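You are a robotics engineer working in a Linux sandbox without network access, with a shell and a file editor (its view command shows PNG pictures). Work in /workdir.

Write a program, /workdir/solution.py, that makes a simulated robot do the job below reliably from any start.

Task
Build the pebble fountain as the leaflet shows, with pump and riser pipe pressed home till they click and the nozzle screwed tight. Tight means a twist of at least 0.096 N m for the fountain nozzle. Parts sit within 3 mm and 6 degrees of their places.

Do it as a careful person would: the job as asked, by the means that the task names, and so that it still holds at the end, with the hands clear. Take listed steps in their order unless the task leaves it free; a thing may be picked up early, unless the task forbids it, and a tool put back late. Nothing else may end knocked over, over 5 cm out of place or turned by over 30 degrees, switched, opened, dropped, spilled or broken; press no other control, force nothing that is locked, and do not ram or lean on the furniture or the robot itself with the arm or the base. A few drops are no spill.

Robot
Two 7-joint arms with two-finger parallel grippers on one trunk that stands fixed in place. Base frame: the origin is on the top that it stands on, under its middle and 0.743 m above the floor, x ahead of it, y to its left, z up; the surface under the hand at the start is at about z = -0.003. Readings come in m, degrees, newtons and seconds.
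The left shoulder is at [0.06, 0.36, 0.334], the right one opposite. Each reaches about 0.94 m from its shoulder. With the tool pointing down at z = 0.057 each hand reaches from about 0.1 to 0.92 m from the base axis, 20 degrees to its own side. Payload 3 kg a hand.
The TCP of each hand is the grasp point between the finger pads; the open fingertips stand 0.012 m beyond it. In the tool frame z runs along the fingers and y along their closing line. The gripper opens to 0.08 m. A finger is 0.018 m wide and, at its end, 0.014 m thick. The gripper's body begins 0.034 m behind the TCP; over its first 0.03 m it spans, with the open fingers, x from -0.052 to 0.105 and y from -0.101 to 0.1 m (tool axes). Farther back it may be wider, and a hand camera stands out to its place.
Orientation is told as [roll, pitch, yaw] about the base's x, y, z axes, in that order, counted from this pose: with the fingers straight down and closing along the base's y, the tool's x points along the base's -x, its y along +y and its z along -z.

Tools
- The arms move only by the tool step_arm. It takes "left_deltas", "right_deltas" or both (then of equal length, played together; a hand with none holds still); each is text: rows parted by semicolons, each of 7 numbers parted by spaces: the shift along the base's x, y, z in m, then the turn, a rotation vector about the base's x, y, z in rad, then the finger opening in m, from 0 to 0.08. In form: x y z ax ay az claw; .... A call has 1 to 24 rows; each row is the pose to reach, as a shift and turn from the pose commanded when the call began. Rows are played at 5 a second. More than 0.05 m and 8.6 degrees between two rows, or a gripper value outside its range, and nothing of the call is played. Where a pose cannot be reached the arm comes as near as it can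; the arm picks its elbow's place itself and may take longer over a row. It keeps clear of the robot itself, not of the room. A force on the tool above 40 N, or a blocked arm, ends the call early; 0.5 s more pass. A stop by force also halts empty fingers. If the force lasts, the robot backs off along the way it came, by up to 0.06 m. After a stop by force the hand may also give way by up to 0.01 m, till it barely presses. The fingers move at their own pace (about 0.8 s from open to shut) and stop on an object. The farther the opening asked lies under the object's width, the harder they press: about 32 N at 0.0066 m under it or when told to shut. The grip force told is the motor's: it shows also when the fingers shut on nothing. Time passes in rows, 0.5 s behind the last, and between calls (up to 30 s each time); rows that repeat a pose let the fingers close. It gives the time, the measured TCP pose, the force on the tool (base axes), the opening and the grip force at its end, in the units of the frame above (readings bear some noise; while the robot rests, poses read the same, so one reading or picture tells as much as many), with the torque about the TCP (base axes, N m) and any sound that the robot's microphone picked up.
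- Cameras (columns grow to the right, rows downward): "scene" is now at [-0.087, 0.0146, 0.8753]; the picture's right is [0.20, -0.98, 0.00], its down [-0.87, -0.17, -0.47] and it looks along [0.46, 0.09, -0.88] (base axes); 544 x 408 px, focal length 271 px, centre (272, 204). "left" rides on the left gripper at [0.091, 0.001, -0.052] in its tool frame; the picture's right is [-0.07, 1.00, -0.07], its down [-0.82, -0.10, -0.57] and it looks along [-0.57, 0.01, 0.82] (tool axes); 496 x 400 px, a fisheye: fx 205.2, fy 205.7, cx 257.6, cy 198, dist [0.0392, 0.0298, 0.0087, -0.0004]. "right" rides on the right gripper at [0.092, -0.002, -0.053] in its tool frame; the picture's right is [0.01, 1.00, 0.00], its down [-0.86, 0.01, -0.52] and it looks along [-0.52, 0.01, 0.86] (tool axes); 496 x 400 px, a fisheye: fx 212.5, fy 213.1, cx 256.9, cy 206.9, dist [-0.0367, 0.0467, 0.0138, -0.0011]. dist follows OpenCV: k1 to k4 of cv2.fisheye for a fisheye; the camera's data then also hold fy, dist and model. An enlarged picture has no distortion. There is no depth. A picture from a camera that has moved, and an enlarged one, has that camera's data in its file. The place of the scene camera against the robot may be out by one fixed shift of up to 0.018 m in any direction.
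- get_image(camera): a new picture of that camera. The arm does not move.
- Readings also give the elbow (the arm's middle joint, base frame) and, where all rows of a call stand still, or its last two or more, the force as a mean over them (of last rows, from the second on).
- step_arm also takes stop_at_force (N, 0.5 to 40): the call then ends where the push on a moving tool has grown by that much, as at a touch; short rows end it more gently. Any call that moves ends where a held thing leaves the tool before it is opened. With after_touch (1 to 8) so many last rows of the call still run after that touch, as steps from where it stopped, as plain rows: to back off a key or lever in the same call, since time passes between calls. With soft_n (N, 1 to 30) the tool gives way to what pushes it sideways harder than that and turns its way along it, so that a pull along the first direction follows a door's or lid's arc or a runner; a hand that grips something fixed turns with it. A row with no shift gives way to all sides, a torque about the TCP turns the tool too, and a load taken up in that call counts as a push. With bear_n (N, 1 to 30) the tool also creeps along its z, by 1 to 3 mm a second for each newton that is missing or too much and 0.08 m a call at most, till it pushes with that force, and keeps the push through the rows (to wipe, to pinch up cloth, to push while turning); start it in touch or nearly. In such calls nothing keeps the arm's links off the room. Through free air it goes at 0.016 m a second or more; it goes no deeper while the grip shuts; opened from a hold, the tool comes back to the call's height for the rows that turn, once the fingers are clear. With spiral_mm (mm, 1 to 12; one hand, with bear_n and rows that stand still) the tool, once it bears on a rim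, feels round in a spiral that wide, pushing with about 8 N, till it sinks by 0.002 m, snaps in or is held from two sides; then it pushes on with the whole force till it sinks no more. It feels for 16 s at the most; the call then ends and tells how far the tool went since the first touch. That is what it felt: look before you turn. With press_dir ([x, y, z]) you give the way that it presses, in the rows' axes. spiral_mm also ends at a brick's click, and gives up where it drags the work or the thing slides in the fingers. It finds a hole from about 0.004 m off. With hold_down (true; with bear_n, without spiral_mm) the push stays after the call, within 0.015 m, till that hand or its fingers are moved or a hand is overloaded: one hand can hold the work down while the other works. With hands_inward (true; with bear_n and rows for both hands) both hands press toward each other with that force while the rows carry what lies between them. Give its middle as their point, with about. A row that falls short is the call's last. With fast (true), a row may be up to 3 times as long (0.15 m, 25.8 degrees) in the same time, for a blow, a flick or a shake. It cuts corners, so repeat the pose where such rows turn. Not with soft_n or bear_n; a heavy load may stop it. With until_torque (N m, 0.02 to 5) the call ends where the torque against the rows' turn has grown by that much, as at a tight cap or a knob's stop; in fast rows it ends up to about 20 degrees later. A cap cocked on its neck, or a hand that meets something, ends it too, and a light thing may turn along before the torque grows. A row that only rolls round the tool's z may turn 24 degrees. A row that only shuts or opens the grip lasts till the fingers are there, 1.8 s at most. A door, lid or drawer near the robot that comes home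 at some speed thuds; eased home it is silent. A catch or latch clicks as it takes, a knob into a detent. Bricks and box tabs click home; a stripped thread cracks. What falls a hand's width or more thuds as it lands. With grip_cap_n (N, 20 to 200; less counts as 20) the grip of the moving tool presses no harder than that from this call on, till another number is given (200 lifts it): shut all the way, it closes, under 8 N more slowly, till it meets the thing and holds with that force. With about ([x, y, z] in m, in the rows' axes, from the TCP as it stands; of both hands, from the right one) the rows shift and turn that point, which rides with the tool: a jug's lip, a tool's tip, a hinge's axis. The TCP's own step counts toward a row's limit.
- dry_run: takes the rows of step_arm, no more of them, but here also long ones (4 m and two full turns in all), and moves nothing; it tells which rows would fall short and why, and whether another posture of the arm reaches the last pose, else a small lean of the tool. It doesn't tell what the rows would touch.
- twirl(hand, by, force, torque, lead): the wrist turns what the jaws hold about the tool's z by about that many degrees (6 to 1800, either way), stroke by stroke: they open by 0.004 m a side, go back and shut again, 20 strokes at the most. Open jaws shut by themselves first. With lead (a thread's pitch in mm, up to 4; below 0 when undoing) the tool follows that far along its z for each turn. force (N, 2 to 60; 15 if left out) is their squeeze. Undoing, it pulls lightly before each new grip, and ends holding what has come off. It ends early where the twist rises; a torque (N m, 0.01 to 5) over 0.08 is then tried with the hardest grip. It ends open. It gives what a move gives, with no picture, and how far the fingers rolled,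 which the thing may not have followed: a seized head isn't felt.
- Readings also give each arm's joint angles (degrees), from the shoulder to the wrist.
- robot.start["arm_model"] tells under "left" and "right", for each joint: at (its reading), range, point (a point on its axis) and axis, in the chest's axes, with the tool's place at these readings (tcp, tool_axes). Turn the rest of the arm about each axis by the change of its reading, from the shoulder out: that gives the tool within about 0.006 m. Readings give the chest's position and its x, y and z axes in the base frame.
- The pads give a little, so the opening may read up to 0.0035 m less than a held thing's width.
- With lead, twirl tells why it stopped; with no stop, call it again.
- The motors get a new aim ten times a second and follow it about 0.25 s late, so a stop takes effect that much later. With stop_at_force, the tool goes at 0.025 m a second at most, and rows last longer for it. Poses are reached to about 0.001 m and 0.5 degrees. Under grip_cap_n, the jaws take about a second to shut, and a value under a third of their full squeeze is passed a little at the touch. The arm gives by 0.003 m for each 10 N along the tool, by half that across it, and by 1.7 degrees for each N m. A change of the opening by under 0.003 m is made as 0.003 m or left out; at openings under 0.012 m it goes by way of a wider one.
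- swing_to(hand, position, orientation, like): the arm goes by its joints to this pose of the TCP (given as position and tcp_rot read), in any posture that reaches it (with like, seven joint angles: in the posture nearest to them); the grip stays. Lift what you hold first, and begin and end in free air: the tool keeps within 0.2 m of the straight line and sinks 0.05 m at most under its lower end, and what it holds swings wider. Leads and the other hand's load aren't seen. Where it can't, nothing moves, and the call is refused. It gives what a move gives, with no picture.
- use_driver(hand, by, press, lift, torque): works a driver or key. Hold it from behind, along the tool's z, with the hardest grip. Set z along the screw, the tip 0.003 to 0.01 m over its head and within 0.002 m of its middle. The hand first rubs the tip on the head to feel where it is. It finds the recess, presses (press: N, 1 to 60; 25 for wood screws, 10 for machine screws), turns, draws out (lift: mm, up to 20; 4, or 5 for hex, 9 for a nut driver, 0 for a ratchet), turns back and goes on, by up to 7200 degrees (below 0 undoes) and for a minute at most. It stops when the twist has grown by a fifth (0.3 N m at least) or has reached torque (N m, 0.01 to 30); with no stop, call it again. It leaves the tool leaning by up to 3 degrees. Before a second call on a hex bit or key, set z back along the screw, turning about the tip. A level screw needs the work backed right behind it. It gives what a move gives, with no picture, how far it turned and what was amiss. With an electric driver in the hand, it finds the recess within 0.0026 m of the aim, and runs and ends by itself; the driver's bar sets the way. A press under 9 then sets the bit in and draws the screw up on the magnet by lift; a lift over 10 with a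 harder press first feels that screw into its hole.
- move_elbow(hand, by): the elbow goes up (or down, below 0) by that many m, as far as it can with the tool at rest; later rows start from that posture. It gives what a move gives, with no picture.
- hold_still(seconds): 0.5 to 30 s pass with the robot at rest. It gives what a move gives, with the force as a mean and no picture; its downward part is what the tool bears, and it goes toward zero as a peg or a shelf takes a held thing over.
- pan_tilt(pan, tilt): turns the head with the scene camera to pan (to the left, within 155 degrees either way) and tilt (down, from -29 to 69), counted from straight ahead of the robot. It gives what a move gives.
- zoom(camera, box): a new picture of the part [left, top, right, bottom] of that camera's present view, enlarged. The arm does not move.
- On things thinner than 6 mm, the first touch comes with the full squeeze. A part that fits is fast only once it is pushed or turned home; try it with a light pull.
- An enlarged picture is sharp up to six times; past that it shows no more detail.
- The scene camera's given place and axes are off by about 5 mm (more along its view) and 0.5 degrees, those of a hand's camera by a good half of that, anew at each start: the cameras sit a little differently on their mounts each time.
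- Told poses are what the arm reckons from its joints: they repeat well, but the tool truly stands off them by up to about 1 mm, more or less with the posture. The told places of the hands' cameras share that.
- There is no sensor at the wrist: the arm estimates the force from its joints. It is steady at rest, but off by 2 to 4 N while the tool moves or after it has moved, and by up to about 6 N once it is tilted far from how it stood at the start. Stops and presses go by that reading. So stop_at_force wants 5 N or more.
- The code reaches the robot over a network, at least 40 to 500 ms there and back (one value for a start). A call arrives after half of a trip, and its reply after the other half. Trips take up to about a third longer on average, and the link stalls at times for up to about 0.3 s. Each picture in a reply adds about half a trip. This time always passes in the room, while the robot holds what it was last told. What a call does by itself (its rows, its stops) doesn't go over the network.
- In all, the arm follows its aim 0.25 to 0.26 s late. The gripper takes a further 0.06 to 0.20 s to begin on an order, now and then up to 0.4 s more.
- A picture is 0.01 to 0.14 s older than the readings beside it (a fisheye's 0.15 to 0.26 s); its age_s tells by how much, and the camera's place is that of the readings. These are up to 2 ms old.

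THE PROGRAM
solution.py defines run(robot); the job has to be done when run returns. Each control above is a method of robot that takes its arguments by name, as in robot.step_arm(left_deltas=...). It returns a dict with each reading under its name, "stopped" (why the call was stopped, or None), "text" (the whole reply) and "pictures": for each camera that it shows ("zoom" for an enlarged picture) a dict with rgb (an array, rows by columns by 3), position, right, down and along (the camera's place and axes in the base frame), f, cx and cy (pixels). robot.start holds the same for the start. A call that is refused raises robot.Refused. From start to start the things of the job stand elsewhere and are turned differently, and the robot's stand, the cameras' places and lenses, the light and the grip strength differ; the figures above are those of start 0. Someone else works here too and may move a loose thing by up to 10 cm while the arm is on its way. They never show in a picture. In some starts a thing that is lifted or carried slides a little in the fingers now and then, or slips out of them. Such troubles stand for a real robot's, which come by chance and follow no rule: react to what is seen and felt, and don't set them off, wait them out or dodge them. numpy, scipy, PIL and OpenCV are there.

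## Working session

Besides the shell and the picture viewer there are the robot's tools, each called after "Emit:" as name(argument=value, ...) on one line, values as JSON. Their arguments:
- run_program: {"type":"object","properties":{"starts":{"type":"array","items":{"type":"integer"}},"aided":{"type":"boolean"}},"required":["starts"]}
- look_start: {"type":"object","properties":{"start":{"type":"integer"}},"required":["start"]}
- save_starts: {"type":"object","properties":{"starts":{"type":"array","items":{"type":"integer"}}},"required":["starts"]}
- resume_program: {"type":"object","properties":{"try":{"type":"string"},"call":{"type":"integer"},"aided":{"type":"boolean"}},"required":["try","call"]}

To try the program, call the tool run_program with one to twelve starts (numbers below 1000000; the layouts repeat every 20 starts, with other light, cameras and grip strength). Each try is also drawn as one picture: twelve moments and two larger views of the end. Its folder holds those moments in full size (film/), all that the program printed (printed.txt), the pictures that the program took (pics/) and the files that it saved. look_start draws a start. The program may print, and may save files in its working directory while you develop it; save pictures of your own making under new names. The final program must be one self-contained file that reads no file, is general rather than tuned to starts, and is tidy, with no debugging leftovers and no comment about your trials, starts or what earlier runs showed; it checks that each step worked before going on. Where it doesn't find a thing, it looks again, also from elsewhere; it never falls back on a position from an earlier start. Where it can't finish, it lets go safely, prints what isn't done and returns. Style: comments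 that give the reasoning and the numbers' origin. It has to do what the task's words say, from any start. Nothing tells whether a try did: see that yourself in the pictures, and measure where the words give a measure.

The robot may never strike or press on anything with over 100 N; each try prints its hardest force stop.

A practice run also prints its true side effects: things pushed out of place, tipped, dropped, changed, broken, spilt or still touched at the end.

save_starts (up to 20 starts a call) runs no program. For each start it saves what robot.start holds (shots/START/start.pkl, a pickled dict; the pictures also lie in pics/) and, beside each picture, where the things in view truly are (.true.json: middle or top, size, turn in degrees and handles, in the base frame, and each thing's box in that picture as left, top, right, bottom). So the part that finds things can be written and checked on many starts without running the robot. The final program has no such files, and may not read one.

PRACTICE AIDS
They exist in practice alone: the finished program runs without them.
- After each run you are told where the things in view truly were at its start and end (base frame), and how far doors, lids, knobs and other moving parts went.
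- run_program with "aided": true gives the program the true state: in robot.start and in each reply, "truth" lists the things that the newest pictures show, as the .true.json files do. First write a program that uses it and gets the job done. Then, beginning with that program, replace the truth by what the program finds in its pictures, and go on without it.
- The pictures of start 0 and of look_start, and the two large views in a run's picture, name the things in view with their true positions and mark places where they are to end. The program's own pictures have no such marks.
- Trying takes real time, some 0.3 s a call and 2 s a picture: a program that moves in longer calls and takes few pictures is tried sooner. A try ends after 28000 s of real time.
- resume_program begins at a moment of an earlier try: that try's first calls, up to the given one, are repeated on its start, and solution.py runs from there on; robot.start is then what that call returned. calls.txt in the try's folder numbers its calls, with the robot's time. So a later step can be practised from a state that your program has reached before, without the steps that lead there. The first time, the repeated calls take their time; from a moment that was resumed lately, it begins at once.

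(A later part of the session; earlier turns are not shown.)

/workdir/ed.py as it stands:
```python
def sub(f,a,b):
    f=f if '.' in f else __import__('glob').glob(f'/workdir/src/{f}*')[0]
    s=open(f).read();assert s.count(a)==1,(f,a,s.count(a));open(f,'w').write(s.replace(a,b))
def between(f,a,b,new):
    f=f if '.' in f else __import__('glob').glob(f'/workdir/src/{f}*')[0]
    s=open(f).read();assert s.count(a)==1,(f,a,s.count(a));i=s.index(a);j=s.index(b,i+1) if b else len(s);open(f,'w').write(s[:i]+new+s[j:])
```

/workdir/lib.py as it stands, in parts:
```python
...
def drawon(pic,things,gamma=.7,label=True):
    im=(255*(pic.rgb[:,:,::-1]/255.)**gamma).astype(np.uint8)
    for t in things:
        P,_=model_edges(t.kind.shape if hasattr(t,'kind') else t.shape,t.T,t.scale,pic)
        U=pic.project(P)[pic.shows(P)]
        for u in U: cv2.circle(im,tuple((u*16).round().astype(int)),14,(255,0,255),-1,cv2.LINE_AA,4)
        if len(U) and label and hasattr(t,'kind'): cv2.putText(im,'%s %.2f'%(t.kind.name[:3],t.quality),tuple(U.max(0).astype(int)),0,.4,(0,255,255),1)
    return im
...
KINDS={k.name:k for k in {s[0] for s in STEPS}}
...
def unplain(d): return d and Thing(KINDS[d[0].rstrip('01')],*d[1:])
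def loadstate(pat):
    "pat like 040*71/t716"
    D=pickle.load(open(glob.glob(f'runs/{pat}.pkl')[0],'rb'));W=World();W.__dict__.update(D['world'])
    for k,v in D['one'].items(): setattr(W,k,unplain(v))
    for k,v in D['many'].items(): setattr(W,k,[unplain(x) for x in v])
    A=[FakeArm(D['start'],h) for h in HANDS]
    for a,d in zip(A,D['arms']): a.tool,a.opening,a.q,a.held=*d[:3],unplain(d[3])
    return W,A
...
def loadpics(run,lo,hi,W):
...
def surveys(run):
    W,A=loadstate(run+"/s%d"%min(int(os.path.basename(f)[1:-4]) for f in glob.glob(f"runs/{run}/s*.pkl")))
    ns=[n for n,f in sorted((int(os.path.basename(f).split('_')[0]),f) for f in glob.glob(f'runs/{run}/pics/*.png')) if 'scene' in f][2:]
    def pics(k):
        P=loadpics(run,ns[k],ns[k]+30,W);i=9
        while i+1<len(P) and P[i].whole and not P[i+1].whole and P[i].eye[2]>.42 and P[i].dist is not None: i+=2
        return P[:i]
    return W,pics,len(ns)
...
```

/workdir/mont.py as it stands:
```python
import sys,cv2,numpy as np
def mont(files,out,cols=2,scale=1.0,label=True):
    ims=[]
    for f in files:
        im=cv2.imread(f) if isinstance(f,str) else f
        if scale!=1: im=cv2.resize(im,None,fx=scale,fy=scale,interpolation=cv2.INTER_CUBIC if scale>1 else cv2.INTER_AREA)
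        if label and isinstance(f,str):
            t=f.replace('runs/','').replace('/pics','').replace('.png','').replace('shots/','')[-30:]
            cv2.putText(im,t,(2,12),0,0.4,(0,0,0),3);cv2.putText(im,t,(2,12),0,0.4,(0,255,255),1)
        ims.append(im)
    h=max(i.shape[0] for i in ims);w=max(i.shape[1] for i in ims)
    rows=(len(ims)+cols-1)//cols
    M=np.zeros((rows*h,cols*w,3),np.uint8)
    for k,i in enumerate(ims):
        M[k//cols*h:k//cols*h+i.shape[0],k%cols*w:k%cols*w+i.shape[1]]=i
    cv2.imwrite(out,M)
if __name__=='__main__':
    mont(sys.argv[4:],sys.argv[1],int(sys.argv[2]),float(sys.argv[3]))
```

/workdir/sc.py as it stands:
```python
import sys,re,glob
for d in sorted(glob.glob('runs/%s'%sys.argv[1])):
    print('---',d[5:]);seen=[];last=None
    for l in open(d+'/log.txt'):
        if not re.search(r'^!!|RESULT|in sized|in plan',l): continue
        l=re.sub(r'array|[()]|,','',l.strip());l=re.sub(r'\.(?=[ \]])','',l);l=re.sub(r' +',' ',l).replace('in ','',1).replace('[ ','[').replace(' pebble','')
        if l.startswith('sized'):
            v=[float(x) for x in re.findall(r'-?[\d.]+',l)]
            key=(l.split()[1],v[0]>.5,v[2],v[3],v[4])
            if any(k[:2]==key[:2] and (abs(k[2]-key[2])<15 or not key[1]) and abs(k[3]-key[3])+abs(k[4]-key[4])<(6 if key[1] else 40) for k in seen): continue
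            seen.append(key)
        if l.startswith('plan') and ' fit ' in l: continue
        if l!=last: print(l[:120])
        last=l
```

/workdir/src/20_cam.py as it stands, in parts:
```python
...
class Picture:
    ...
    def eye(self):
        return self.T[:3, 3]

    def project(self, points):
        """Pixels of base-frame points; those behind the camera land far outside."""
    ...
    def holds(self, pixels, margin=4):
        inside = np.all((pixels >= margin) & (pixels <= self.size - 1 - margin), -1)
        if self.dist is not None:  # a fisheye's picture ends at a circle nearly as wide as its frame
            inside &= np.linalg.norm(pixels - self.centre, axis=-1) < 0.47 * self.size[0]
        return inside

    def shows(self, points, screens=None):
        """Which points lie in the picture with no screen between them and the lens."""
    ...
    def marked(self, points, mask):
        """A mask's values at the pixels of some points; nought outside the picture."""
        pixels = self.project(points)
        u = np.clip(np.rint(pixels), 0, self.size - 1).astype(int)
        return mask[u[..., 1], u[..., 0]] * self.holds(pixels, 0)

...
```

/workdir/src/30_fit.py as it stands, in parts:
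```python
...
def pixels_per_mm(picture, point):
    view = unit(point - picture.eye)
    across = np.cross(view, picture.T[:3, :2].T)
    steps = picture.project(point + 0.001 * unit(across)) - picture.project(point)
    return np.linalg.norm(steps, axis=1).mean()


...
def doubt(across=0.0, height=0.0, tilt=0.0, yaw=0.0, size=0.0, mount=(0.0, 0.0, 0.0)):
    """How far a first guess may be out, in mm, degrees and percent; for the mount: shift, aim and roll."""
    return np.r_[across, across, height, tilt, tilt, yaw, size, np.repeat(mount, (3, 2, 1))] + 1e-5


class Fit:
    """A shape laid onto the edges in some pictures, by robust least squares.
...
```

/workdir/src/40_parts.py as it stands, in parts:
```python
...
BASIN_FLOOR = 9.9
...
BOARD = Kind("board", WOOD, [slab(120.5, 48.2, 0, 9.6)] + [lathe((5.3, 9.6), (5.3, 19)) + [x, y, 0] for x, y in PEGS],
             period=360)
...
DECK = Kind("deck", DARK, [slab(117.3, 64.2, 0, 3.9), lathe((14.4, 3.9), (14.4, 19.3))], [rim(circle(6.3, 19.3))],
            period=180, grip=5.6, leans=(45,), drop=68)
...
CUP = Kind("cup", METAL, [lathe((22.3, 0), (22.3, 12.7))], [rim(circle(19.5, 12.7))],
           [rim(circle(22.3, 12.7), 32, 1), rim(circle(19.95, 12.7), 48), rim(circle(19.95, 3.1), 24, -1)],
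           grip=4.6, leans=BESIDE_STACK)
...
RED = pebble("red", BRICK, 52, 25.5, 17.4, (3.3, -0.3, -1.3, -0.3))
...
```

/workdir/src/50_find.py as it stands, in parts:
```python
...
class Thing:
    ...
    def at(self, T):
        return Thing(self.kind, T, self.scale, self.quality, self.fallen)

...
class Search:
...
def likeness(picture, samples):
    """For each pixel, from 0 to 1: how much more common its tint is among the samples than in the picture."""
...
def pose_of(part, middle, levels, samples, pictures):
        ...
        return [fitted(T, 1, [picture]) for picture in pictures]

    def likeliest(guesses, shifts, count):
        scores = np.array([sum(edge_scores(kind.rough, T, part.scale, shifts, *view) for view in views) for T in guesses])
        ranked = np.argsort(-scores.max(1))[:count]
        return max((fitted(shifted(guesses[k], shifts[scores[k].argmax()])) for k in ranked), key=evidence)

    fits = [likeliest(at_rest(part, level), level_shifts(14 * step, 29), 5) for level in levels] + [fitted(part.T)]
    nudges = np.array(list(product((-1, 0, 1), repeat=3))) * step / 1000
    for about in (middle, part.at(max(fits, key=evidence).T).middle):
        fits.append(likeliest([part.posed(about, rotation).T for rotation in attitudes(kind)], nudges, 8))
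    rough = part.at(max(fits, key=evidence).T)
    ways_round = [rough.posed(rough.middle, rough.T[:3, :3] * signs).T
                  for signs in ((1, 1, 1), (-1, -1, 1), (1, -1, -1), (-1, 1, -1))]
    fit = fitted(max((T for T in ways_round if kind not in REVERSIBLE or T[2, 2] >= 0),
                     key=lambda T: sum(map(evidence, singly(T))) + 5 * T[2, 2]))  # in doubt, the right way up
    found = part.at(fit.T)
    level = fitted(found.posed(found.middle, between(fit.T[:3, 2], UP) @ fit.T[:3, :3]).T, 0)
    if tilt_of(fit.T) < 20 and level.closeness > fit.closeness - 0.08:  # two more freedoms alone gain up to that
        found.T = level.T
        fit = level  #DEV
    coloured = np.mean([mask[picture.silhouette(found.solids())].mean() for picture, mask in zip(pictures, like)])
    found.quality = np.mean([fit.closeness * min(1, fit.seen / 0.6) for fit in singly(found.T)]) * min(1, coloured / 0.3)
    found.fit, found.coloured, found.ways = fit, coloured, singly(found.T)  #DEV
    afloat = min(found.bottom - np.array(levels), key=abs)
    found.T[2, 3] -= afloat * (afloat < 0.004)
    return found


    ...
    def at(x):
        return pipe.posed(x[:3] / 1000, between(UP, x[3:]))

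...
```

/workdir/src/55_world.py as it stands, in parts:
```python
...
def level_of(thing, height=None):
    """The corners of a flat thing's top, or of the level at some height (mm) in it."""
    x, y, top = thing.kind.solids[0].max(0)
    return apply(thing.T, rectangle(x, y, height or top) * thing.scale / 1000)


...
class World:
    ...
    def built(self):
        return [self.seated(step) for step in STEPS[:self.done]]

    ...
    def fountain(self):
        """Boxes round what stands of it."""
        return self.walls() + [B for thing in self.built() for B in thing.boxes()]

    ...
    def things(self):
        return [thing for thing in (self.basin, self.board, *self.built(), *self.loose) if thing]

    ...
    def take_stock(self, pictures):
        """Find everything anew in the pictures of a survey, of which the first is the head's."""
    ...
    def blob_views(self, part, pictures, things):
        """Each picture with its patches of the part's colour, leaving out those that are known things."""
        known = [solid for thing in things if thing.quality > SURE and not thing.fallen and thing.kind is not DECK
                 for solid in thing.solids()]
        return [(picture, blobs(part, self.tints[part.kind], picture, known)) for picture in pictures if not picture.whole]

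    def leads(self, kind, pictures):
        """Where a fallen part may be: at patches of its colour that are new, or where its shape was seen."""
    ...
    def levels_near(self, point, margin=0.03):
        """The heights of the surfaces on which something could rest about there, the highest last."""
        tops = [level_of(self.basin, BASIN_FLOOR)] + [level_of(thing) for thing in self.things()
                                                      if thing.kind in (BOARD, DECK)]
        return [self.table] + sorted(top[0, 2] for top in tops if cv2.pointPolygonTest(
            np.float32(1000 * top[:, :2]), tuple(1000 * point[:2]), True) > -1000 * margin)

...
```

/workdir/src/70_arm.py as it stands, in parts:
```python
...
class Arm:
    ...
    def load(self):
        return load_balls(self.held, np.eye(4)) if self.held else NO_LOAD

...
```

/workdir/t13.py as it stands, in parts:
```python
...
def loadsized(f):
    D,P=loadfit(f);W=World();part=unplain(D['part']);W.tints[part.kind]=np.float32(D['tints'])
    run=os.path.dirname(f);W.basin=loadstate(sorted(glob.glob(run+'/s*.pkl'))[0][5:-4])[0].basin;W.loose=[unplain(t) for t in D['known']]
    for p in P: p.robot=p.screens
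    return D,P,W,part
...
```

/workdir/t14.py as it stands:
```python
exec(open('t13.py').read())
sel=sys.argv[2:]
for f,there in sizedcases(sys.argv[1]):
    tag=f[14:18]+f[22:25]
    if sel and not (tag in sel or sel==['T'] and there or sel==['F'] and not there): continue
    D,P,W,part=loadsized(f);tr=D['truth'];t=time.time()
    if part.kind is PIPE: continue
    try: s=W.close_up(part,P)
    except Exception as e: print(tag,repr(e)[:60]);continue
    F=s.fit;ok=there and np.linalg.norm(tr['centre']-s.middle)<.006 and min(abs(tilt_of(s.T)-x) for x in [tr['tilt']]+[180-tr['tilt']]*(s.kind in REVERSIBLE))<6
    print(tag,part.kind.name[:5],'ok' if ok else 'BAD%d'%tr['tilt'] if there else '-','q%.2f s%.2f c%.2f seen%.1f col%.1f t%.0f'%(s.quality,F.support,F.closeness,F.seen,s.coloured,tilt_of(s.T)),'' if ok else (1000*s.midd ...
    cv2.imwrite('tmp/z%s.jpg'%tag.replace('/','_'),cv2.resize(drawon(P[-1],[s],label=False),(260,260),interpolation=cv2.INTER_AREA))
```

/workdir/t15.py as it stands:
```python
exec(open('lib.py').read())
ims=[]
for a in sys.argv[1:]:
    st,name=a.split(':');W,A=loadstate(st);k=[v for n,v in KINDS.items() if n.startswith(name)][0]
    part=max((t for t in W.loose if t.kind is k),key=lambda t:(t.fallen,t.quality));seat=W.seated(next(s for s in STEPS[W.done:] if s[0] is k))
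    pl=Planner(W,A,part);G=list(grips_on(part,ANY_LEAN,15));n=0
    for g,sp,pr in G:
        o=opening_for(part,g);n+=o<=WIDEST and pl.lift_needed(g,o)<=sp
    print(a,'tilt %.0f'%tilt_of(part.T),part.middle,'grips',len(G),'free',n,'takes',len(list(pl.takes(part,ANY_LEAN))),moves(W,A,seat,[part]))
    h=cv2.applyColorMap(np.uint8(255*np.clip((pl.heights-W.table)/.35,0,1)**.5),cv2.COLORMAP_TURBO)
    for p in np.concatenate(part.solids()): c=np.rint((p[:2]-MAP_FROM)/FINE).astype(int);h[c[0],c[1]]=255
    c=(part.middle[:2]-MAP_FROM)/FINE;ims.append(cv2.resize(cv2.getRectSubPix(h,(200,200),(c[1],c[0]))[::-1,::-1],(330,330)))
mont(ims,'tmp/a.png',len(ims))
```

Emit:
run_program(starts=[164,165,166,167], aided=true)

```text
start 164: the program ran to its end; ended at 2187 s after 1395 calls; force stops 0; side effects: none; picture: runs/058_start164/film.png
truly, at the start (base frame, m): fountain basin middle [0.227, 0.113, 0.025], turned 5.0 degrees; filter cartridge middle [0.021, 0.199, 0.01], turned 131.0 degrees; filter cartridge middle [0.093, -0.111, 0.01], turned 179.0 degrees; fountain deck middle [0.21, 0.339, 0.004], turned -77.0 degrees; candle cup middle [0.46, -0.204, 0.0], turned -47.0 degrees; tea light middle [0.25, -0.037, 0.002], turned -12.0 degrees; candle cup middle [0.41, -0.281, 0.0], turned 4.0 degrees; tea light middle [0.43, 0.034, 0.002], turned -91.0 degrees; grey pebble middle [0.297, -0.156, 0.003], turned -87.0 degrees; spacer ring middle [0.317, 0.509, 0.0], turned 162.0 degrees; red pebble middle [0.45, -0.113, 0.003], turned 151.0 degrees; spacer ring middle [0.344, 0.434, 0.009], turned -46.0 degrees; white pebble middle [0.307, -0.273, 0.002], turned -51.0 degrees; spacer ring middle [0.459, 0.278, 0.0], turned -49.0 degrees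; black pebble middle [0.122, -0.237, 0.002], turned 14.0 degrees; spacer ring middle [0.513, 0.427, 0.0], turned -62.0 degrees
truly, at the end (base frame, m): fountain basin middle [0.228, 0.113, 0.025], turned 5.0 degrees; fountain deck middle [0.228, 0.113, 0.056], turned 5.0 degrees; candle cup middle [0.46, -0.204, 0.0], turned -47.0 degrees; tea light middle [0.36, -0.29, 0.002], turned 36.0 degrees; candle cup middle [0.644, 0.103, 0.0], turned 21.0 degrees; tea light middle [0.5, 0.13, 0.002], turned -31.0 degrees; grey pebble middle [0.226, 0.113, 0.074], turned -174.0 degrees; spacer ring middle [0.317, 0.509, 0.0], turned 162.0 degrees; red pebble middle [0.227, 0.112, 0.103], turned -138.0 degrees; spacer ring middle [0.28, -0.05, 0.0], turned 153.0 degrees; white pebble middle [0.28, -0.171, 0.002], turned 0.0 degrees; black pebble middle [0.122, -0.237, 0.002], turned 14.0 degrees; spacer ring middle [0.228, 0.113, 0.118], turned -61.0 degrees; yellow pebble middle [0.35, -0.41, 0.002], turned 0.0 degrees; riser pipe middle [0.228, 0.113, 0.119], turned -118.0 degrees; fountain nozzle middle [0.38, -0.091, 0.005], turned -41.0 degrees
nozzle:tilt0/0 white :tilt0/0 ring:tilt0/0 yellow:tilt0/0 cup:False/2 tea li:tilt0/0
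steps 9 calls 1395 real 2085 cpu 380 MB 750

start 165: the program ran to its end; ended at 2208 s after 1085 calls; force stops 0; side effects: tf stone3 was dropped, not set down; tf spout was dropped, not set down; tf stone4 was dropped, not set down; tf stone2 was dropped, not set down; picture: runs/058_start165/film.png
truly, at the start (base frame, m): fountain basin middle [0.384, 0.085, 0.021], turned -107.0 degrees; filter cartridge middle [0.139, 0.061, 0.007], turned -85.0 degrees; filter cartridge middle [0.12, -0.19, 0.007], turned 1.0 degrees; fountain deck middle [0.255, 0.391, 0.001], turned 174.0 degrees; candle cup middle [0.242, -0.352, -0.003], turned -154.0 degrees; tea light middle [0.536, 0.119, -0.001], turned -148.0 degrees; candle cup middle [0.16, -0.264, -0.003], turned 88.0 degrees; tea light middle [0.533, 0.009, -0.001], turned 153.0 degrees; grey pebble middle [0.364, -0.153, 0.0], turned 33.0 degrees; spacer ring middle [0.546, 0.524, -0.003], turned 134.0 degrees; red pebble middle [0.375, -0.267, 0.0], turned -174.0 degrees; spacer ring middle [0.531, 0.241, -0.003], turned -157.0 degrees; white pebble middle [0.195, -0.127, -0.001], turned -156.0 degrees; spacer ring middle [0.591, 0.202, -0.003], turned -141.0 degrees; black pebble middle [0.012, -0.107, -0.001], turned -34.0 degrees; spacer ring middle [0.527, 0.182, -0.003], turned -91.0 degrees
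truly, at the end (base frame, m): fountain basin middle [0.334, 0.141, 0.021], turned -107.0 degrees; fountain deck middle [0.334, 0.141, 0.051], turned 73.0 degrees; candle cup middle [0.43, -0.06, -0.003], turned 96.0 degrees; tea light middle [0.536, 0.119, -0.001], turned -148.0 degrees; candle cup middle [0.16, -0.264, -0.003], turned 88.0 degrees; tea light middle [0.533, 0.009, -0.001], turned 153.0 degrees; grey pebble middle [0.334, 0.14, 0.069], turned -107.0 degrees; spacer ring middle [0.546, 0.524, -0.003], turned 134.0 degrees; red pebble middle [0.375, -0.267, 0.0], turned -174.0 degrees; spacer ring middle [0.47, -0.161, -0.003], turned 108.0 degrees; white pebble middle [0.289, -0.099, -0.001], turned -120.0 degrees; black pebble middle [0.381, -0.16, -0.001], turned -179.0 degrees; yellow pebble middle [0.399, -0.41, -0.001], turned -180.0 degrees; riser pipe middle [0.334, 0.141, 0.112], turned 126.0 degrees; fountain nozzle middle [0.64, 0.24, 0.003], turned 75.0 degrees; fountain leaflet middle [0.649, -0.192, 0.12], turned -97.0 degrees
the views of the basin do not agree
cup:tilt0/0 white :tilt0/0 ring:tilt180/0 yellow:tilt0/0 nozzle:tiltNone/0 black :tilt0/0
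steps 7 calls 1085 real 1851 cpu 254 MB 644

start 166: the program ran to its end; ended at 3595 s after 2158 calls; force stops 1, the hardest at 48 N; side effects: tf stone1 was dropped, not set down; tf spout was dropped, not set down; tf stone2 was dropped, not set down; tf stone3 was dropped, not set down; picture: runs/058_start166/film.png
truly, at the start (base frame, m): fountain basin middle [0.374, 0.134, 0.021], turned -96.0 degrees; filter cartridge middle [0.243, 0.005, 0.007], turned -112.0 degrees; filter cartridge middle [0.244, 0.065, 0.007], turned -40.0 degrees; fountain deck middle [0.264, 0.456, 0.001], turned 17.0 degrees; candle cup middle [0.467, -0.162, -0.003], turned -90.0 degrees; tea light middle [0.493, -0.294, -0.001], turned 89.0 degrees; candle cup middle [0.227, -0.218, -0.003], turned -104.0 degrees; tea light middle [0.456, -0.232, -0.001], turned 121.0 degrees; grey pebble middle [0.317, -0.084, 0.0], turned -36.0 degrees; spacer ring middle [0.646, 0.506, -0.003], turned -24.0 degrees; red pebble middle [0.325, -0.207, 0.0], turned -109.0 degrees; spacer ring middle [0.679, 0.359, -0.003], turned -18.0 degrees; white pebble middle [0.12, 0.04, -0.001], turned -132.0 degrees; spacer ring middle [0.447, 0.339, 0.006], turned -121.0 degrees; black pebble middle [0.32, -0.344, -0.001], turned 148.0 degrees; spacer ring middle [0.513, 0.193, -0.003], turned 154.0 degrees
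truly, at the end (base frame, m): fountain basin middle [0.374, 0.133, 0.021], turned -96.0 degrees; fountain deck middle [0.374, 0.133, 0.051], turned -96.0 degrees; candle cup middle [0.371, -0.101, -0.003], turned -104.0 degrees; tea light middle [0.493, -0.294, -0.001], turned 89.0 degrees; candle cup middle [0.227, -0.218, -0.003], turned -104.0 degrees; tea light middle [0.456, -0.232, -0.001], turned 121.0 degrees; grey pebble middle [0.374, 0.132, 0.069], turned -95.0 degrees; red pebble middle [0.419, -0.35, 0.015], turned -28.0 degrees; white pebble middle [0.342, -0.221, -0.001], turned 30.0 degrees; black pebble middle [0.22, -0.081, -0.001], turned 90.0 degrees; yellow pebble middle [0.527, 0.134, -0.001], turned -6.0 degrees; riser pipe middle [0.374, 0.133, 0.112], turned 25.0 degrees; fountain leaflet middle [0.671, -0.098, 0.124], turned -97.0 degrees
the pipe slipped out of the fingers
the grey pebble slipped out of the fingers
nozzle:False/2 black :tilt0/0 cup:tilt0/2 red pe:False/2 ring:tilt0/0 white :tilt0/0
steps 7 calls 2158 real 3247 cpu 743 MB 662

start 167: the program ran to its end; ended at 3466 s after 1791 calls; force stops 0; side effects: none; picture: runs/058_start167/film.png
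truly, at the start (base frame, m): fountain basin middle [0.375, 0.102, 0.027], turned -88.0 degrees; filter cartridge middle [0.526, 0.213, 0.012], turned 159.0 degrees; filter cartridge middle [0.506, 0.118, 0.012], turned 140.0 degrees; fountain deck middle [0.347, 0.456, 0.005], turned -88.0 degrees; candle cup middle [0.405, -0.194, 0.002], turned -96.0 degrees; tea light middle [0.257, 0.036, 0.003], turned -87.0 degrees; candle cup middle [0.39, -0.315, 0.002], turned 94.0 degrees; tea light middle [0.299, -0.344, 0.003], turned 63.0 degrees; grey pebble middle [0.098, -0.174, 0.004], turned 128.0 degrees; spacer ring middle [0.579, 0.111, 0.001], turned -95.0 degrees; red pebble middle [0.26, -0.136, 0.004], turned -143.0 degrees; spacer ring middle [0.521, 0.028, 0.001], turned -33.0 degrees; white pebble middle [0.219, -0.254, 0.004], turned 45.0 degrees; spacer ring middle [0.499, 0.534, 0.001], turned -146.0 degrees; black pebble middle [0.107, -0.072, 0.004], turned 51.0 degrees; spacer ring middle [0.471, 0.493, 0.011], turned -158.0 degrees
truly, at the end (base frame, m): fountain basin middle [0.375, 0.102, 0.027], turned -88.0 degrees; fountain deck middle [0.375, 0.101, 0.059], turned -88.0 degrees; candle cup middle [0.54, 0.12, 0.002], turned -164.0 degrees; tea light middle [0.34, 0.339, 0.003], turned 117.0 degrees; candle cup middle [0.39, -0.315, 0.002], turned 94.0 degrees; tea light middle [0.299, -0.344, 0.003], turned 63.0 degrees; grey pebble middle [0.376, 0.101, 0.078], turned -88.0 degrees; spacer ring middle [0.375, 0.101, 0.123], turned -167.0 degrees; red pebble middle [0.376, 0.1, 0.108], turned -63.0 degrees; spacer ring middle [0.24, -0.11, 0.001], turned -12.0 degrees; white pebble middle [0.219, -0.254, 0.004], turned 45.0 degrees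; spacer ring middle [0.499, 0.534, 0.001], turned -146.0 degrees; black pebble middle [0.401, -0.139, 0.004], turned -180.0 degrees; yellow pebble middle [0.2, 0.051, 0.003], turned -30.0 degrees; riser pipe middle [0.375, 0.102, 0.124], turned -108.0 degrees; fountain nozzle middle [0.612, 0.218, 0.007], turned 147.0 degrees
the fingers did not close on the grey pebble
ring:tilt0/0 tea li:tilt0/0 nozzle:False/2 yellow:tilt0/0 cup:tilt0/0 black :tilt0/0
steps 9 calls 1791 real 3064 cpu 541 MB 660
```

```bash
cd /workdir && python3 sc.py '058*16[467]' | cut -c1-100 | sed 's/ col [0-9.]*//; s/ None [0-9]*s$//; s/ [0-9]*s$//'
```

```text
--- 058_start164
plan 9.6 stage left lean 0 [0.09 -0.11 -0.01] [0.52 0.14 -0.01]
plan 9.4 stage left lean 0 [0.09 -0.11 -0.01] [0.52 0.14 -0.01]
plan 19.8 drag right lean 25 [0.02 0.2 -0.01] [-0.01 0.19 -0.01]
plan 19.1 drag right lean 25 [0.02 0.2 -0.01] [-0.01 0.19 -0.01]
plan 19.8 stage right lean 45 [-0.01 0.19 -0.01] [0.52 0.14 -0.01]
plan 19.9 stage right lean 45 [-0.01 0.19 -0.01] [0.52 0.14 -0.01]
plan 8.9 stage left lean 0 [0.39 0.46 0 ] [0.52 0.14 -0.01]
sized nozzle q 0.70 tilt 0 [404 66 -0] [404 66 5] 0
sized white q 0.69 tilt 179 [327 99 63] [326 100 64] 179
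RESULT nozzle:tilt0/0
plan 22.6 right left lean 60 [0.33 0.1 0.07]
sized white q 0.68 tilt 0 [289 -164 1] [290 -165 2] 0
RESULT white :tilt0/0
plan 20.0 drag left lean 25 [0.01 -0.16 -0.01] [0.07 -0.16 -0.01]
plan 18.6 drag left lean 25 [0.01 -0.16 -0.01] [0.07 -0.16 -0.01]
sized ring q 0.56 tilt 0 [312 353 -1] [312 353 0] 0
sized yellow q 0.69 tilt 0 [100 -36 1] [100 -35 2] 0
RESULT ring:tilt0/0
plan 20.2 drag left lean 45 [0.1 -0.04 -0.01] [0.09 -0.06 -0.01]
sized yellow q 0.75 tilt 0 [90 -63 1] [90 -62 2] 0
RESULT yellow:tilt0/0
sized cup q 0.70 tilt 0 [644 103 -1] [644 103 0] 0
sized tea light q 0.74 tilt 89 [157 137 68] [157 137 68] 90
plan none cup
!! no cup can be reached
plan none cup
!! no cup can be reached
plan none cup
!! no cup can be reached
RESULT cup:False/2
plan 23.0 right right lean 10 [0.16 0.14 0.07]
sized tea light q 0.62 tilt 90 [430 10 12] [429 10 12] 90
plan 14.5 right right lean 10 [0.43 0.02 0.01]
sized tea light q 0.84 tilt 0 [361 -286 1] [361 -286 2] 0
RESULT tea li:tilt0/0
--- 058_start166
!! the pipe slipped out of the fingers
sized pipe q 0.83 tilt 91 [634 480 -4] None
!! the grey slipped out of the fingers
sized grey q 0.61 tilt 0 [312 -88 -1] [314 -87 0] 0
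sized nozzle q 0.09 tilt 92 [299 30 12] None
sized nozzle q 0.04 tilt 90 [-32 30 3] None
sized nozzle q 0.08 tilt 90 [614 637 3] None
sized black q 0.07 tilt 69 [-78 330 12] [269 33 12] 90
sized black q 0.04 tilt 0 [31 6 3] [269 33 12] 90
sized black q 0.48 tilt 88 [269 34 12] [269 33 12] 90
sized black q 0.20 tilt 84 [-44 -443 12] [269 33 12] 90
plan none nozzle
!! no nozzle is to be seen
sized nozzle q 0.01 tilt 98 [759 -100 8] None
sized black q 0.06 tilt 68 [-78 -391 12] [269 33 12] 90
sized black q 0.19 tilt 77 [-48 441 14] [269 33 12] 90
sized black q 0.12 tilt 93 [427 43 12] [269 33 12] 90
plan none nozzle
!! no nozzle is to be seen
sized black q 0.13 tilt 96 [-4 47 28] [269 33 12] 90
sized black q 0.04 tilt 85 [-77 405 15] [269 33 12] 90
!! the nozzle is not where it seemed to be
RESULT nozzle:False/2
plan 35.4 drag right lean 0 [0.28 0.03 0.01] [0.26 0.06 0.01]
plan 34.3 drag right lean 0 [0.28 0.03 0.01] [0.26 0.05 0.01]
plan 35.4 drag right lean 0 [0.27 0.04 0.01] [0.25 0.06 0.01]
sized black q 0.72 tilt 178 [227 40 -1] [228 39 -1] 180
plan 35.5 drag right lean 0 [0.23 0.04 0.01] [0.2 0.04 0.01]
sized black q 0.74 tilt 178 [197 41 -1] [199 41 -1] 180
plan 27.1 right right lean 45 [0.2 0.04 0.01]
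sized black q 0.46 tilt 91 [201 -41 12] [201 -41 11] 90
plan 19.6 right left lean 45 [0.21 -0.04 0.01]
sized black q 0.67 tilt 0 [242 -80 -1] [244 -81 -1] 0
RESULT black :tilt0/0
sized cup q 0.32 tilt 96 [425 245 13] [450 218 57] 0
sized cup q 0.22 tilt 127 [458 206 12] [450 218 57] 0
sized cup q 0.00 tilt 90 [362 152 12] [450 218 57] 0
sized red q 0.71 tilt 179 [240 75 -1] [241 73 0] 180
!! the cup is not where it seemed to be
plan none cup
!! no cup is to be seen
sized cup q 0.68 tilt 0 [448 218 56] [450 218 57] 0
RESULT cup:tilt0/2
plan 35.3 drag right lean 0 [0.24 0.08 0.01] [0.22 0.05 0.01]
sized red q 0.72 tilt 180 [220 54 -1] [220 53 0] 180
plan 29.5 right left lean 45 [0.22 0.05 0.01]
!! the fingers did not close on the red
sized red q 0.71 tilt 179 [229 119 -1] [220 53 0] 180
plan 35.2 drag right lean 0 [0.23 0.12 0.01] [0.19 0.16 0.01]
sized red q 0.70 tilt 179 [187 160 -1] [188 159 0] 180
plan 26.9 right left lean 45 [0.19 0.16 0.01]
sized red q 0.35 tilt 93 [417 -351 15] [419 -350 15] 90
!! the red did not stay where it was put
plan none red
!! no red is to be seen
RESULT red pe:False/2
sized ring q 0.59 tilt 0 [525 167 -4] [525 166 -3] 0
sized white q 0.73 tilt 180 [523 244 -1] [524 244 -1] 180
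plan 17.2 drag left lean 25 [0.52 0.17 -0.01] [0.55 0.19 -0.01]
sized ring q 0.59 tilt 0 [546 187 -4] [547 187 -3] 0
RESULT ring:tilt0/0
plan 24.4 right left lean 52 [0.52 0.24 0.01]
sized white q 0.76 tilt 0 [372 -200 -1] [372 -200 -1] 0
RESULT white :tilt0/0
--- 058_start167
plan 17.6 stage left lean 10 [0.19 0.23 -0 ] [0.68 0.33 -0 ]
plan 16.3 stage left lean 10 [0.19 0.23 -0 ] [0.68 0.33 -0 ]
plan 17.2 stage left lean 20 [0.1 -0.18 -0 ] [0.68 0.33 -0.01]
plan 14.8 stage left lean 20 [0.1 -0.17 -0 ] [0.68 0.33 -0.01]
!! the fingers did not close on the grey
plan 11.9 stage left lean 0 [0.26 -0.14 -0 ] [0.34 0.35 -0.01]
plan 11.2 stage left lean 0 [0.26 -0.13 -0 ] [0.34 0.35 -0.01]
sized ring q 0.28 tilt 22 [612 218 5] [375 101 123] 0
sized ring q 0.85 tilt 0 [324 62 59] [324 62 59] 0
sized tea light q 0.80 tilt 0 [111 67 3] [112 67 3] 0
RESULT ring:tilt0/0
RESULT tea li:tilt0/0
plan 21.3 drag right lean 52 [0.08 0.02 -0 ] [0.11 0.02 -0 ]
!! pre nozzle the nozzle is not where it seemed to be
sized yellow q 0.73 tilt 179 [56 77 3] [55 77 3] 180
plan none nozzle
!! no nozzle is to be seen
sized nozzle q 0.37 tilt 93 [612 568 8] [612 218 7] 0
sized nozzle q 0.04 tilt 147 [37 81 14] [612 218 7] 0
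plan none nozzle
!! no nozzle is to be seen
sized nozzle q 0.09 tilt 98 [339 -526 9] [612 218 7] 0
sized nozzle q 0.01 tilt 93 [22 464 8] [612 218 7] 0
plan none nozzle
!! no nozzle is to be seen
RESULT nozzle:False/2
plan 32.8 right left lean 30 [0.06 0.08 0.01]
sized yellow q 0.80 tilt 180 [506 102 3] [507 102 3] 180
plan 26.6 right left lean 30 [0.51 0.1 0.01]
sized yellow q 0.79 tilt 179 [360 -89 3] [360 -90 3] 180
plan 26.6 right left lean 45 [0.36 -0.09 0.01]
sized yellow q 0.46 tilt 90 [520 161 16] [519 161 15] 90
plan 24.1 right right lean 0 [0.53 0.17 0.02]
plan 22.8 right right lean 0 [0.53 0.16 0.02]
sized yellow q 0.77 tilt 0 [210 74 3] [210 75 3] 0
RESULT yellow:tilt0/0
plan 18.7 drag left lean 0 [0.11 -0.07 -0 ] [0.14 -0.07 -0 ]
plan 17.3 drag left lean 0 [0.11 -0.07 -0 ] [0.14 -0.07 -0 ]
sized cup q 0.76 tilt 0 [347 215 64] [347 215 65] 2
sized black q 0.19 tilt 82 [-38 -445 19] [287 -20 17] 90
sized black q 0.14 tilt 95 [32 34 37] [287 -20 17] 90
sized black q 0.50 tilt 92 [286 -19 19] [287 -20 17] 90
sized black q 0.33 tilt 95 [-30 269 18] [287 -20 17] 90
RESULT cup:tilt0/0
plan 35.4 drag left lean 0 [0.29 -0.01 0.02] [0.26 -0 0.02]
plan 35.3 drag left lean 0 [0.29 -0.02 0.02] [0.27 -0 0.02]
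plan 22.8 right right lean 0 [0.27 -0 0.02]
sized black q 0.44 tilt 88 [393 -143 18] [395 -142 17] 90
plan 20.0 right left lean 30 [0.4 -0.14 0.02]
plan 20.2 right left lean 0 [0.39 -0.15 0.02]
sized black q 0.69 tilt 179 [675 307 4] [674 307 4] 180
plan 27.1 right left lean 30 [0.68 0.31 0.01]
sized black q 0.51 tilt 89 [369 515 18] [370 516 17] 90
plan 18.9 right left lean 45 [0.38 0.51 0.02]
plan 18.5 right left lean 52 [0.38 0.51 0.02]
sized black q 0.68 tilt 0 [378 -149 3] [378 -151 4] 0
RESULT black :tilt0/0
```

```bash
cd /workdir && grep -E "^== step" runs/058_start164/log.txt | grep cup | head -1;  grep -E "^== step" runs/058_start166/log.txt | tail -13 | cut -d' ' -f4-7 | tr '\n' ';'; grep -nE "STOP" runs/058_start166/log.txt | grep -v "the force on the tool changed\|the force on the tool ch" | cut -c1-220 | head -5; grep "_sized" runs/058_start166/log.txt | grep -E "cup|red" | cut -c7-100 | head -4;  grep "_sized" runs/058_start166/log.txt | grep -E "red" | cut -c7-100 | tail -2; grep "_sized" runs/058_start164/log.txt | grep -E "cup" | cut -c7-40 | head -1
```

```text
== step 9 cup call 1030 cpu 234
ring call 458 cpu;nozzle call 688 cpu;nozzle call 887 cpu;nozzle call 1053 cpu;black pebble call 1168;cup call 1501 cpu;cup call 1594 cpu;cup call 1666 cpu;red pebble call 1692;red pebble call 1797;red pebble call 1932;ring call 2038 cpu;white pebble call 2092;169:200 309 withdraw<travel<visit l [522.2 508.6 260.5] F [-0.9, -0.5, -0.1] w 0.0 28.5 STOP stopped in row 4 (left hand): the held thing left the tool; the comman 
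313:364 590 withdraw<travel<visit l [317.9 -85.6  66.1] F [-1.8, 0.7, -0.6] w 0.0122 0.0 STOP stopped in row 1 (left hand): the held thing left the tool; the comman 
957:1184 2034 drag<fetch<scatter r [262.7  39.1  45. ] F [1.5, 0.7, 3.7] w 0.0002 0.6 STOP stopped in row 5 (right hand): the force on the tool passed its limit  
07_055_sized red pebble sup 0.57/0.39 mv [-0.1  0.1  0.  -3.7 -0.4 -0.5] at [292.8  30.4  12.7
07_056_sized red pebble sup 0.56/0.38 mv [-0.  -0.2 -0.1 -0.4  0.3 -0.2] at [-25.3  29.4   2.8
07_057_sized red pebble sup 0.26/0.18 mv [-0.  -0.   0.5 -7.   1.2 -0.1] at [607.4 637.6   2.8
07_058_sized red pebble sup 0.65/0.33 mv [  4.7   5.1 -19.3   7.6 -15.7   0.7] at [-85.3 328.8
07_127_sized red pebble sup 0.64/0.41 mv [ 0.1 -0.  -0.1 -0.6] at [546.2 187.3  -9.2] 5.9 sc 0
07_132_sized red pebble sup 0.97/0.65 mv [ 0.  0.  0. -0.] at [ 371.6 -199.9   -9.2] 33.8 sc 0
```

```bash
cd /workdir && cat fm.py; ls runs/058_start166/film | tail -3; ./py fm.py 058_start166/13_
```

```text
import sys,glob,cv2
from mont import mont
fs=sum((sorted(glob.glob(f'/workdir/runs/{a.split("/")[0]}*/f{a.split("/")[1]}*.jpg')) for a in sys.argv[1:]),[])
mont([cv2.imread(f) for f in fs],'/workdir/tmp/a.png',min(6,len(fs)),1);print(len(fs))
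09_2680s.png
10_3154s.png
11_3595s.pngTraceback (most recent call last):
  File "/workdir/fm.py", line 4, in <module>
    mont([cv2.imread(f) for f in fs],'/workdir/tmp/a.png',min(6,len(fs)),1);print(len(fs))
    ~~~~^^^^^^^^^^^^^^^^^^^^^^^^^^^^^^^^^^^^^^^^^^^^^^^^^^^^^^^^^^^^^^^^^^^
  File "/workdir/mont.py", line 11, in mont
    h=max(i.shape[0] for i in ims);w=max(i.shape[1] for i in ims)
ValueError: max() iterable argument is empty
```

View /workdir/tmp/a.png

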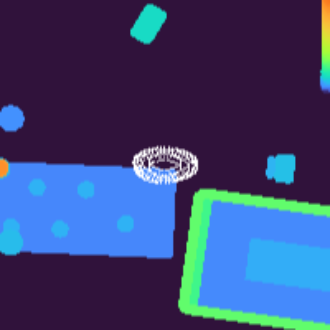

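```bash
cd /workdir && timeout 300 ./py t15.py '058*164/s1030:cup'; cp tmp/a.png tmp/b.png; cat > tmp/x.py <<'EOF'
exec(open('lib.py').read())
W0,pics,n=surveys('058_start166');print(n)
P=pics(3);print(len(P))
ims=[cv2.resize(cv2.imread('tmp/b.png'),(544,408)),drawon(P[0],[])]
f=sorted(glob.glob('runs/058_start166/f*_sized_1.jpg'))
print([x[-18:-12] for x in f if unplain(pickle.load(open(x[:-6]+'.pkl','rb'))['part']).kind in (CUP,RED)])
mont(ims,'tmp/a.png',2)
EOF
./py tmp/x.py; grep -n "scatter" runs/058_start166/log.txt | grep "jaws" | head -3 | cut -c1-100;  sed -n 952,958p runs/058_start166/log.txt | cut -c1-110
```

```text
058*164/s1030:cup tilt 0 [ 0.64  0.1  -0.  ] grips 432 free 0 takes 0 None
13
19
['07_098', '07_099', '07_100', '07_101', '07_103', '07_104', '07_105', '07_106', '07_107', '07_111', '07_113', '07_115', '07_118', '07_119']
427:502 818 jaws<take<take<fetch<scatter l [579.5 278.7   7.8] F [-2.7, 0.1, -0.3] w 0.0233 37.0  
434:509 829 jaws<scatter l [270.5 135.6 272.9] F [-1.8, 0.9, 1.2] w 0.0797 0.1  {'heard': 'thud'}
444:521 849 jaws<take<take<fetch<scatter r [ 320.8 -345.9    7.2] F [1.6, -0.3, -0.7] w 0.0399 36.9 
1179 2024 move<feel_down<drag r [270.2  31.5 135.4] F [-0.5, 1.3, 0.7] w 0.0 28.8  
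1180 2028 feel_down<drag<fetch r [269.6  30.6  60.9] F [3.3, 0.0, -0.1] w 0.0 28.2  
1181 2029 feel_down<drag<fetch r [270.3  31.4  54.6] F [2.1, 0.2, 0.6] w 0.0 28.3  
1182 2032 feel_down<drag<fetch r [270.1  31.4  43.9] F [0.8, 0.0, -0.4] w 0.0 28.9 STOP stopped in row 9 (righ
1183 2032 drag<fetch<scatter r [270.1  31.7  43.8] F [0.2, -1.7, 4.6] w 0.0 29.3  
1184 2034 drag<fetch<scatter r [262.7  39.1  45. ] F [1.5, 0.7, 3.7] w 0.0002 0.6 STOP stopped in row 5 (right
1185 2036 move<rise<drag r [262.6  38.3  83.3] F [2.0, -0.2, -0.3] w 0.0 0.1  
```

View /workdir/tmp/a.png

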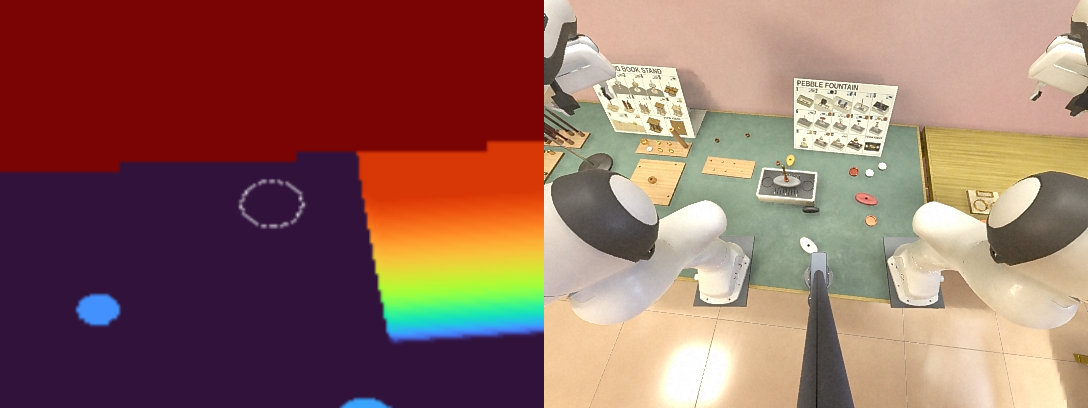

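```bash
cd /workdir && grep -n "scene" runs/058_start166/calls.txt | head -4 | cut -c1-80; ls runs/058_start166/u*.pkl | sed 's/.*\///' | tr '\n' ' '; ls runs/058_start166/pics | grep scene.png | tr '\n' ' '; cat >> lib.py <<'EOF'
def resurvey(run,u):
    "state of dump u<call>, and the survey that followed it"
    W,A=loadstate(f'{run}/u{u}');D=pickle.load(open(f'runs/{run}/u{u}.pkl','rb'));W.lost={KINDS[n]:v for n,v in D['lost'].items()};W.tints={KINDS[n]:np.float32(v) for n,v in D['tints'].items()}
    calls=[int(l.split()[0].strip(':.')) for l in open(f'runs/{run}/calls.txt') if 'pan_tilt' in l]
    ns=[n for n,f in sorted((int(os.path.basename(f).split('_')[0]),f) for f in glob.glob(f'runs/{run}/pics/*_scene.png'))][1:]
    s0=min(int(os.path.basename(f)[1:-4]) for f in glob.glob(f"runs/{run}/s*.pkl"))
    def pics(n):
        P=loadpics(run,n,n+34,W);i=9
        while i+1<len(P) and P[i].whole and not P[i+1].whole and P[i].eye[2]>.45 and P[i].dist is not None: i+=2
        return P[:i]
    W.first_parts=loadstate(f'{run}/s{s0}')[0].loose;W.first_pictures=pics(ns[sum(c<s0 for c in calls)-1]);P=pics(ns[sum(c<=u for c in calls)])
    W.take_stock(P)
    for p in P: p.screens=p.robot+W.fountain()
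    return W,A,P
EOF
cat > t16.py <<'EOF'
exec(open('lib.py').read())
run,u,name=sys.argv[1:4];at=np.array(eval(sys.argv[4]))/1000;k=[v for n,v in KINDS.items() if n.startswith(name)][0]
W,A,P=resurvey(run,int(u))
print([(t.kind.name,'%.2f'%t.quality,t.fallen,(1000*(t.middle-at)).round()) for t in W.loose if t.kind is k or np.linalg.norm(t.middle-at)<.05])
print([('%.2f'%getattr(l,'score',0),(1000*(l.middle-at)).round().astype(int).tolist()) for l in W.leads(k,P)])
part=Thing(k,np.eye(4),W.scale);ims=[]
for p,(im,taken) in W.blob_views(part,P,W.loose+W.built()):
    if p.holds(p.project(at)):
        print('%d%d:%.2f'%(p.shows(at[None])[0],p.marked(at,~taken),p.marked(at,im)),end=' ');r=int(pixels_per_mm(p,at)*200)
        ims.append(np.vstack([cv2.resize(cv2.getRectSubPix(x,(r,r),tuple(p.project(at))),(150,150)) for x in (drawon(p,[]),np.uint8(np.dstack([100*taken,255*im,255*likeness(p,W.tints[k])])))]))
mont(ims,'tmp/a.png',len(ims))
EOF
timeout 500 ./py t16.py 058_start166 $(ls runs/058_start166/u*.pkl | sed 's/.*\/u//; s/.pkl//' | sort -n | awk '$1<1501' | tail -1) cup 450,218,57
```

```text
u1066.pkl u1399.pkl u1508.pkl u1594.pkl u1742.pkl u1878.pkl u1967.pkl u527.pkl u688.pkl u887.pkl 000_scene.png 007_scene.png 076_scene.png 1132_scene.png 1469_scene.png 1578_scene.png 1666_scene.png 1817_scene.png 1952_scene.png 2041_scene.png 236_scene.png 410_scene.png 580_scene.png 749_scene.png 949_scene.png [('cup', '0.50', False, array([-223., -437.,  -60.])), ('cup', '0.19', True, array([ 41.,  15., -60.]))]
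[('0.27', [0, 2, 2]), ('0.00', [41, 15, -60]), ('0.18', [-72, -58, 122]), ('0.11', [42, 14, -58])]
11:0.52 11:0.14 11:0.27 11:0.39 
```

View /workdir/tmp/a.png

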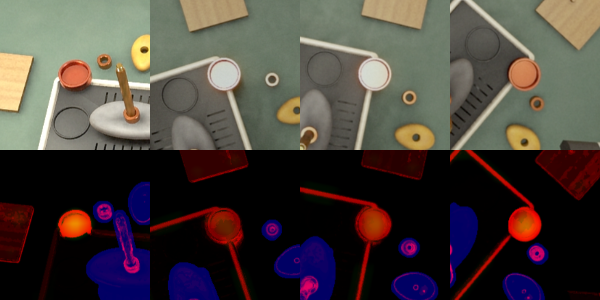

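```bash
cd /workdir && grep -B1 "sized cup" runs/058_start166/log.txt | grep -v "^--" | cut -c1-90 | head -3; grep -E "in lead|sized (cup|red)" runs/058_start166/log.txt | sed -n '/450\|449/,$p' | head -8 | cut -c1-80
```

```text
1456 2463 close_views<size_up<seek l [465.9 165.9 264.8] F [-1.4, -0.1, -0.6] w 0.0796 0.1
  in sized cup q 0.32 col 0.27 tilt 96 [425. 245.  13.] (array([450., 218.,  57.]), 0)
1471 2482 close_views<size_up<seek l [507.7 181.4 201.8] F [0.0, -0.4, -0.6] w 0.0796 0.0 
  fit 07_067_sized red pebble sup 0.51/0.29 mv [-1.8 -2.5 -9.8  0.3 17.6 -5. ] a
  in lead 0.25 0.15 [408.    34.    46.83]
  fit 07_068_sized red pebble sup 0.88/0.46 mv [-0.   1.1 -3.7 -5.9  2.7  0.5] a
  in lead 0.22 0.15 [120.   418.    -1.17]
  in lead 0.00 0.25 [270.76   8.2   -2.77]
  fit 07_069_sized red pebble sup 0.48/0.30 mv [ 0.3  0.6 -1.5 -1.2 -2.3 -2. ] a
  in lead 0.18 0.15 [-42.    46.    22.83]
  fit 07_070_sized red pebble sup 0.52/0.37 mv [ 1.8  1.8 -7.6 -1.4 -6.7  0.3] a
```

```bash
cd /workdir && cat > tmp/x.py <<'EOF'
exec(open('t13.py').read())
ims=[]
for n in ('098','099','107'):
    D,P,W,part=loadsized(f'runs/058_start166/f07_{n}_sized.pkl');print(n,part.kind.name,1000*part.middle,np.array(W.levels_near(part.middle))*1000,[(t.kind.name,t.quality,t.fallen,1000*t.middle) for t in W.loose if np.linalg.norm((t.middle-part.middle)[:2])<.06])
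    ims+=[cv2.resize(drawon(p,[part.at(D['T'])],1,False),(180,180)) for p in P[:2]]
mont(ims,'tmp/a.png',6)
EOF
./py tmp/x.py
```

```text
098 cup [450.   220.    58.83] [-9.17  0.36 45.34] [('cup', np.float64(0.18988215555515073), True, array([490.51, 233.49,  -3.06]))]
099 cup [490.51 233.49  -3.06] [-9.17] [('ring', np.float64(0.4999903930895691), False, array([512.63, 193.65,  -3.59])), ('cup', np.float64(0.18988215555515073), True, array([490.51, 233.49,  -3.06]))]
107 red pebble [240.    82.    -1.17] [-9.17] [('red pebble', np.float64(0.5936491679707826), True, array([239.85,  75.85,  -0.79]))]
```

View /workdir/tmp/a.png

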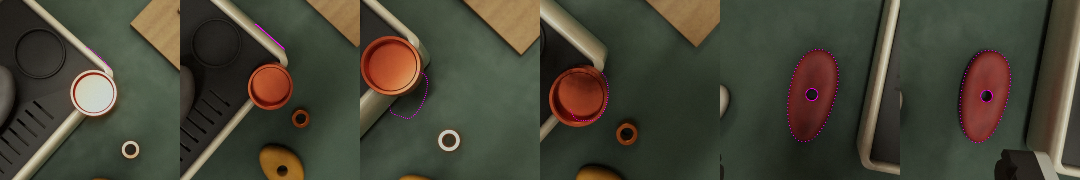

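```bash
cd /workdir && cat > tmp/e.py <<'EOF'
exec(open('ed.py').read())
sub('55',"""        tops = [level_of(self.basin, BASIN_FLOOR)] + [level_of(thing) for thing in self.things()
                                                      if thing.kind in (BOARD, DECK)]
""","""        tops = [level_of(thing) for thing in self.things() if thing.kind in (BOARD, DECK)]
        covered = any(thing.kind is DECK for thing in self.built())
        tops.append(level_of(self.basin, None if covered else BASIN_FLOOR))
""")
sub('50',"product((-1, 0, 1), repeat=3)","product(range(-2, 3), repeat=3)")
sub('50',"    found.T[2, 3] -= afloat * (afloat < 0.004)","    found.T[2, 3] -= afloat * (abs(afloat) < 0.004)")
sub('t13.py',"W.basin=loadstate(sorted(glob.glob(run+'/s*.pkl'))[0][5:-4])[0].basin;W.loose=[unplain(t) for t in D['known']]","W0=loadstate(max(glob.glob(run+'/s*.pkl'),key=lambda g:(os.path.getmtime(g)<os.path.getmtime(f))*os.path.getmtime(g))[5:-4])[0];W.basin,W.board,W.done=W0.basin,W0.board,W0.done;W.loose=[unplain(t) for t in D['known'][:len(D['known'])-W.done]]")
EOF
./py tmp/e.py; timeout 300 ./py t14.py '058*166' 166/098 166/099 166/115 166/118 166/119; cat > tmp/x.py <<'EOF'
exec(open('t13.py').read())
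ims=[]
for f in ('058_start166/f07_115','057_start163/f00_103','057_start163/f00_081'):
    D,P,W,part=loadsized(f'runs/{f}_sized.pkl')
    for p in P[:2]:
        F=Fit(part.kind.shape,[p],D['T'],part.scale,doubt(3,3,1,8),3);t=part.at(F.T);r=int(pixels_per_mm(p,t.middle)*2.3*t.kind.radius)
        ims.append(cv2.resize(cv2.getRectSubPix(drawon(p,[t],.6,False),(r,r),tuple(p.project(t.middle))),(330,330)))
mont(ims[::2]+ims[1::2],'tmp/a.png',3)
EOF
./py tmp/x.py
```

```text
166/098 cup ok q0.69 s0.79 c0.49 seen1.0 col0.4 t0  S0.87 3s
166/099 cup - q0.35 s0.50 c0.30 seen0.5 col0.4 t134 [453 222  42] S0.55 2s
166/115 red p ok q0.70 s0.81 c0.45 seen1.0 col0.6 t179  S0.94 6s
166/118 red p - q0.35 s0.57 c0.39 seen0.8 col0.8 t93 [ 417 -351   11] S0.58 6s
166/119 red p ok q0.42 s0.49 c0.30 seen1.0 col0.8 t90  S0.66 6s
```

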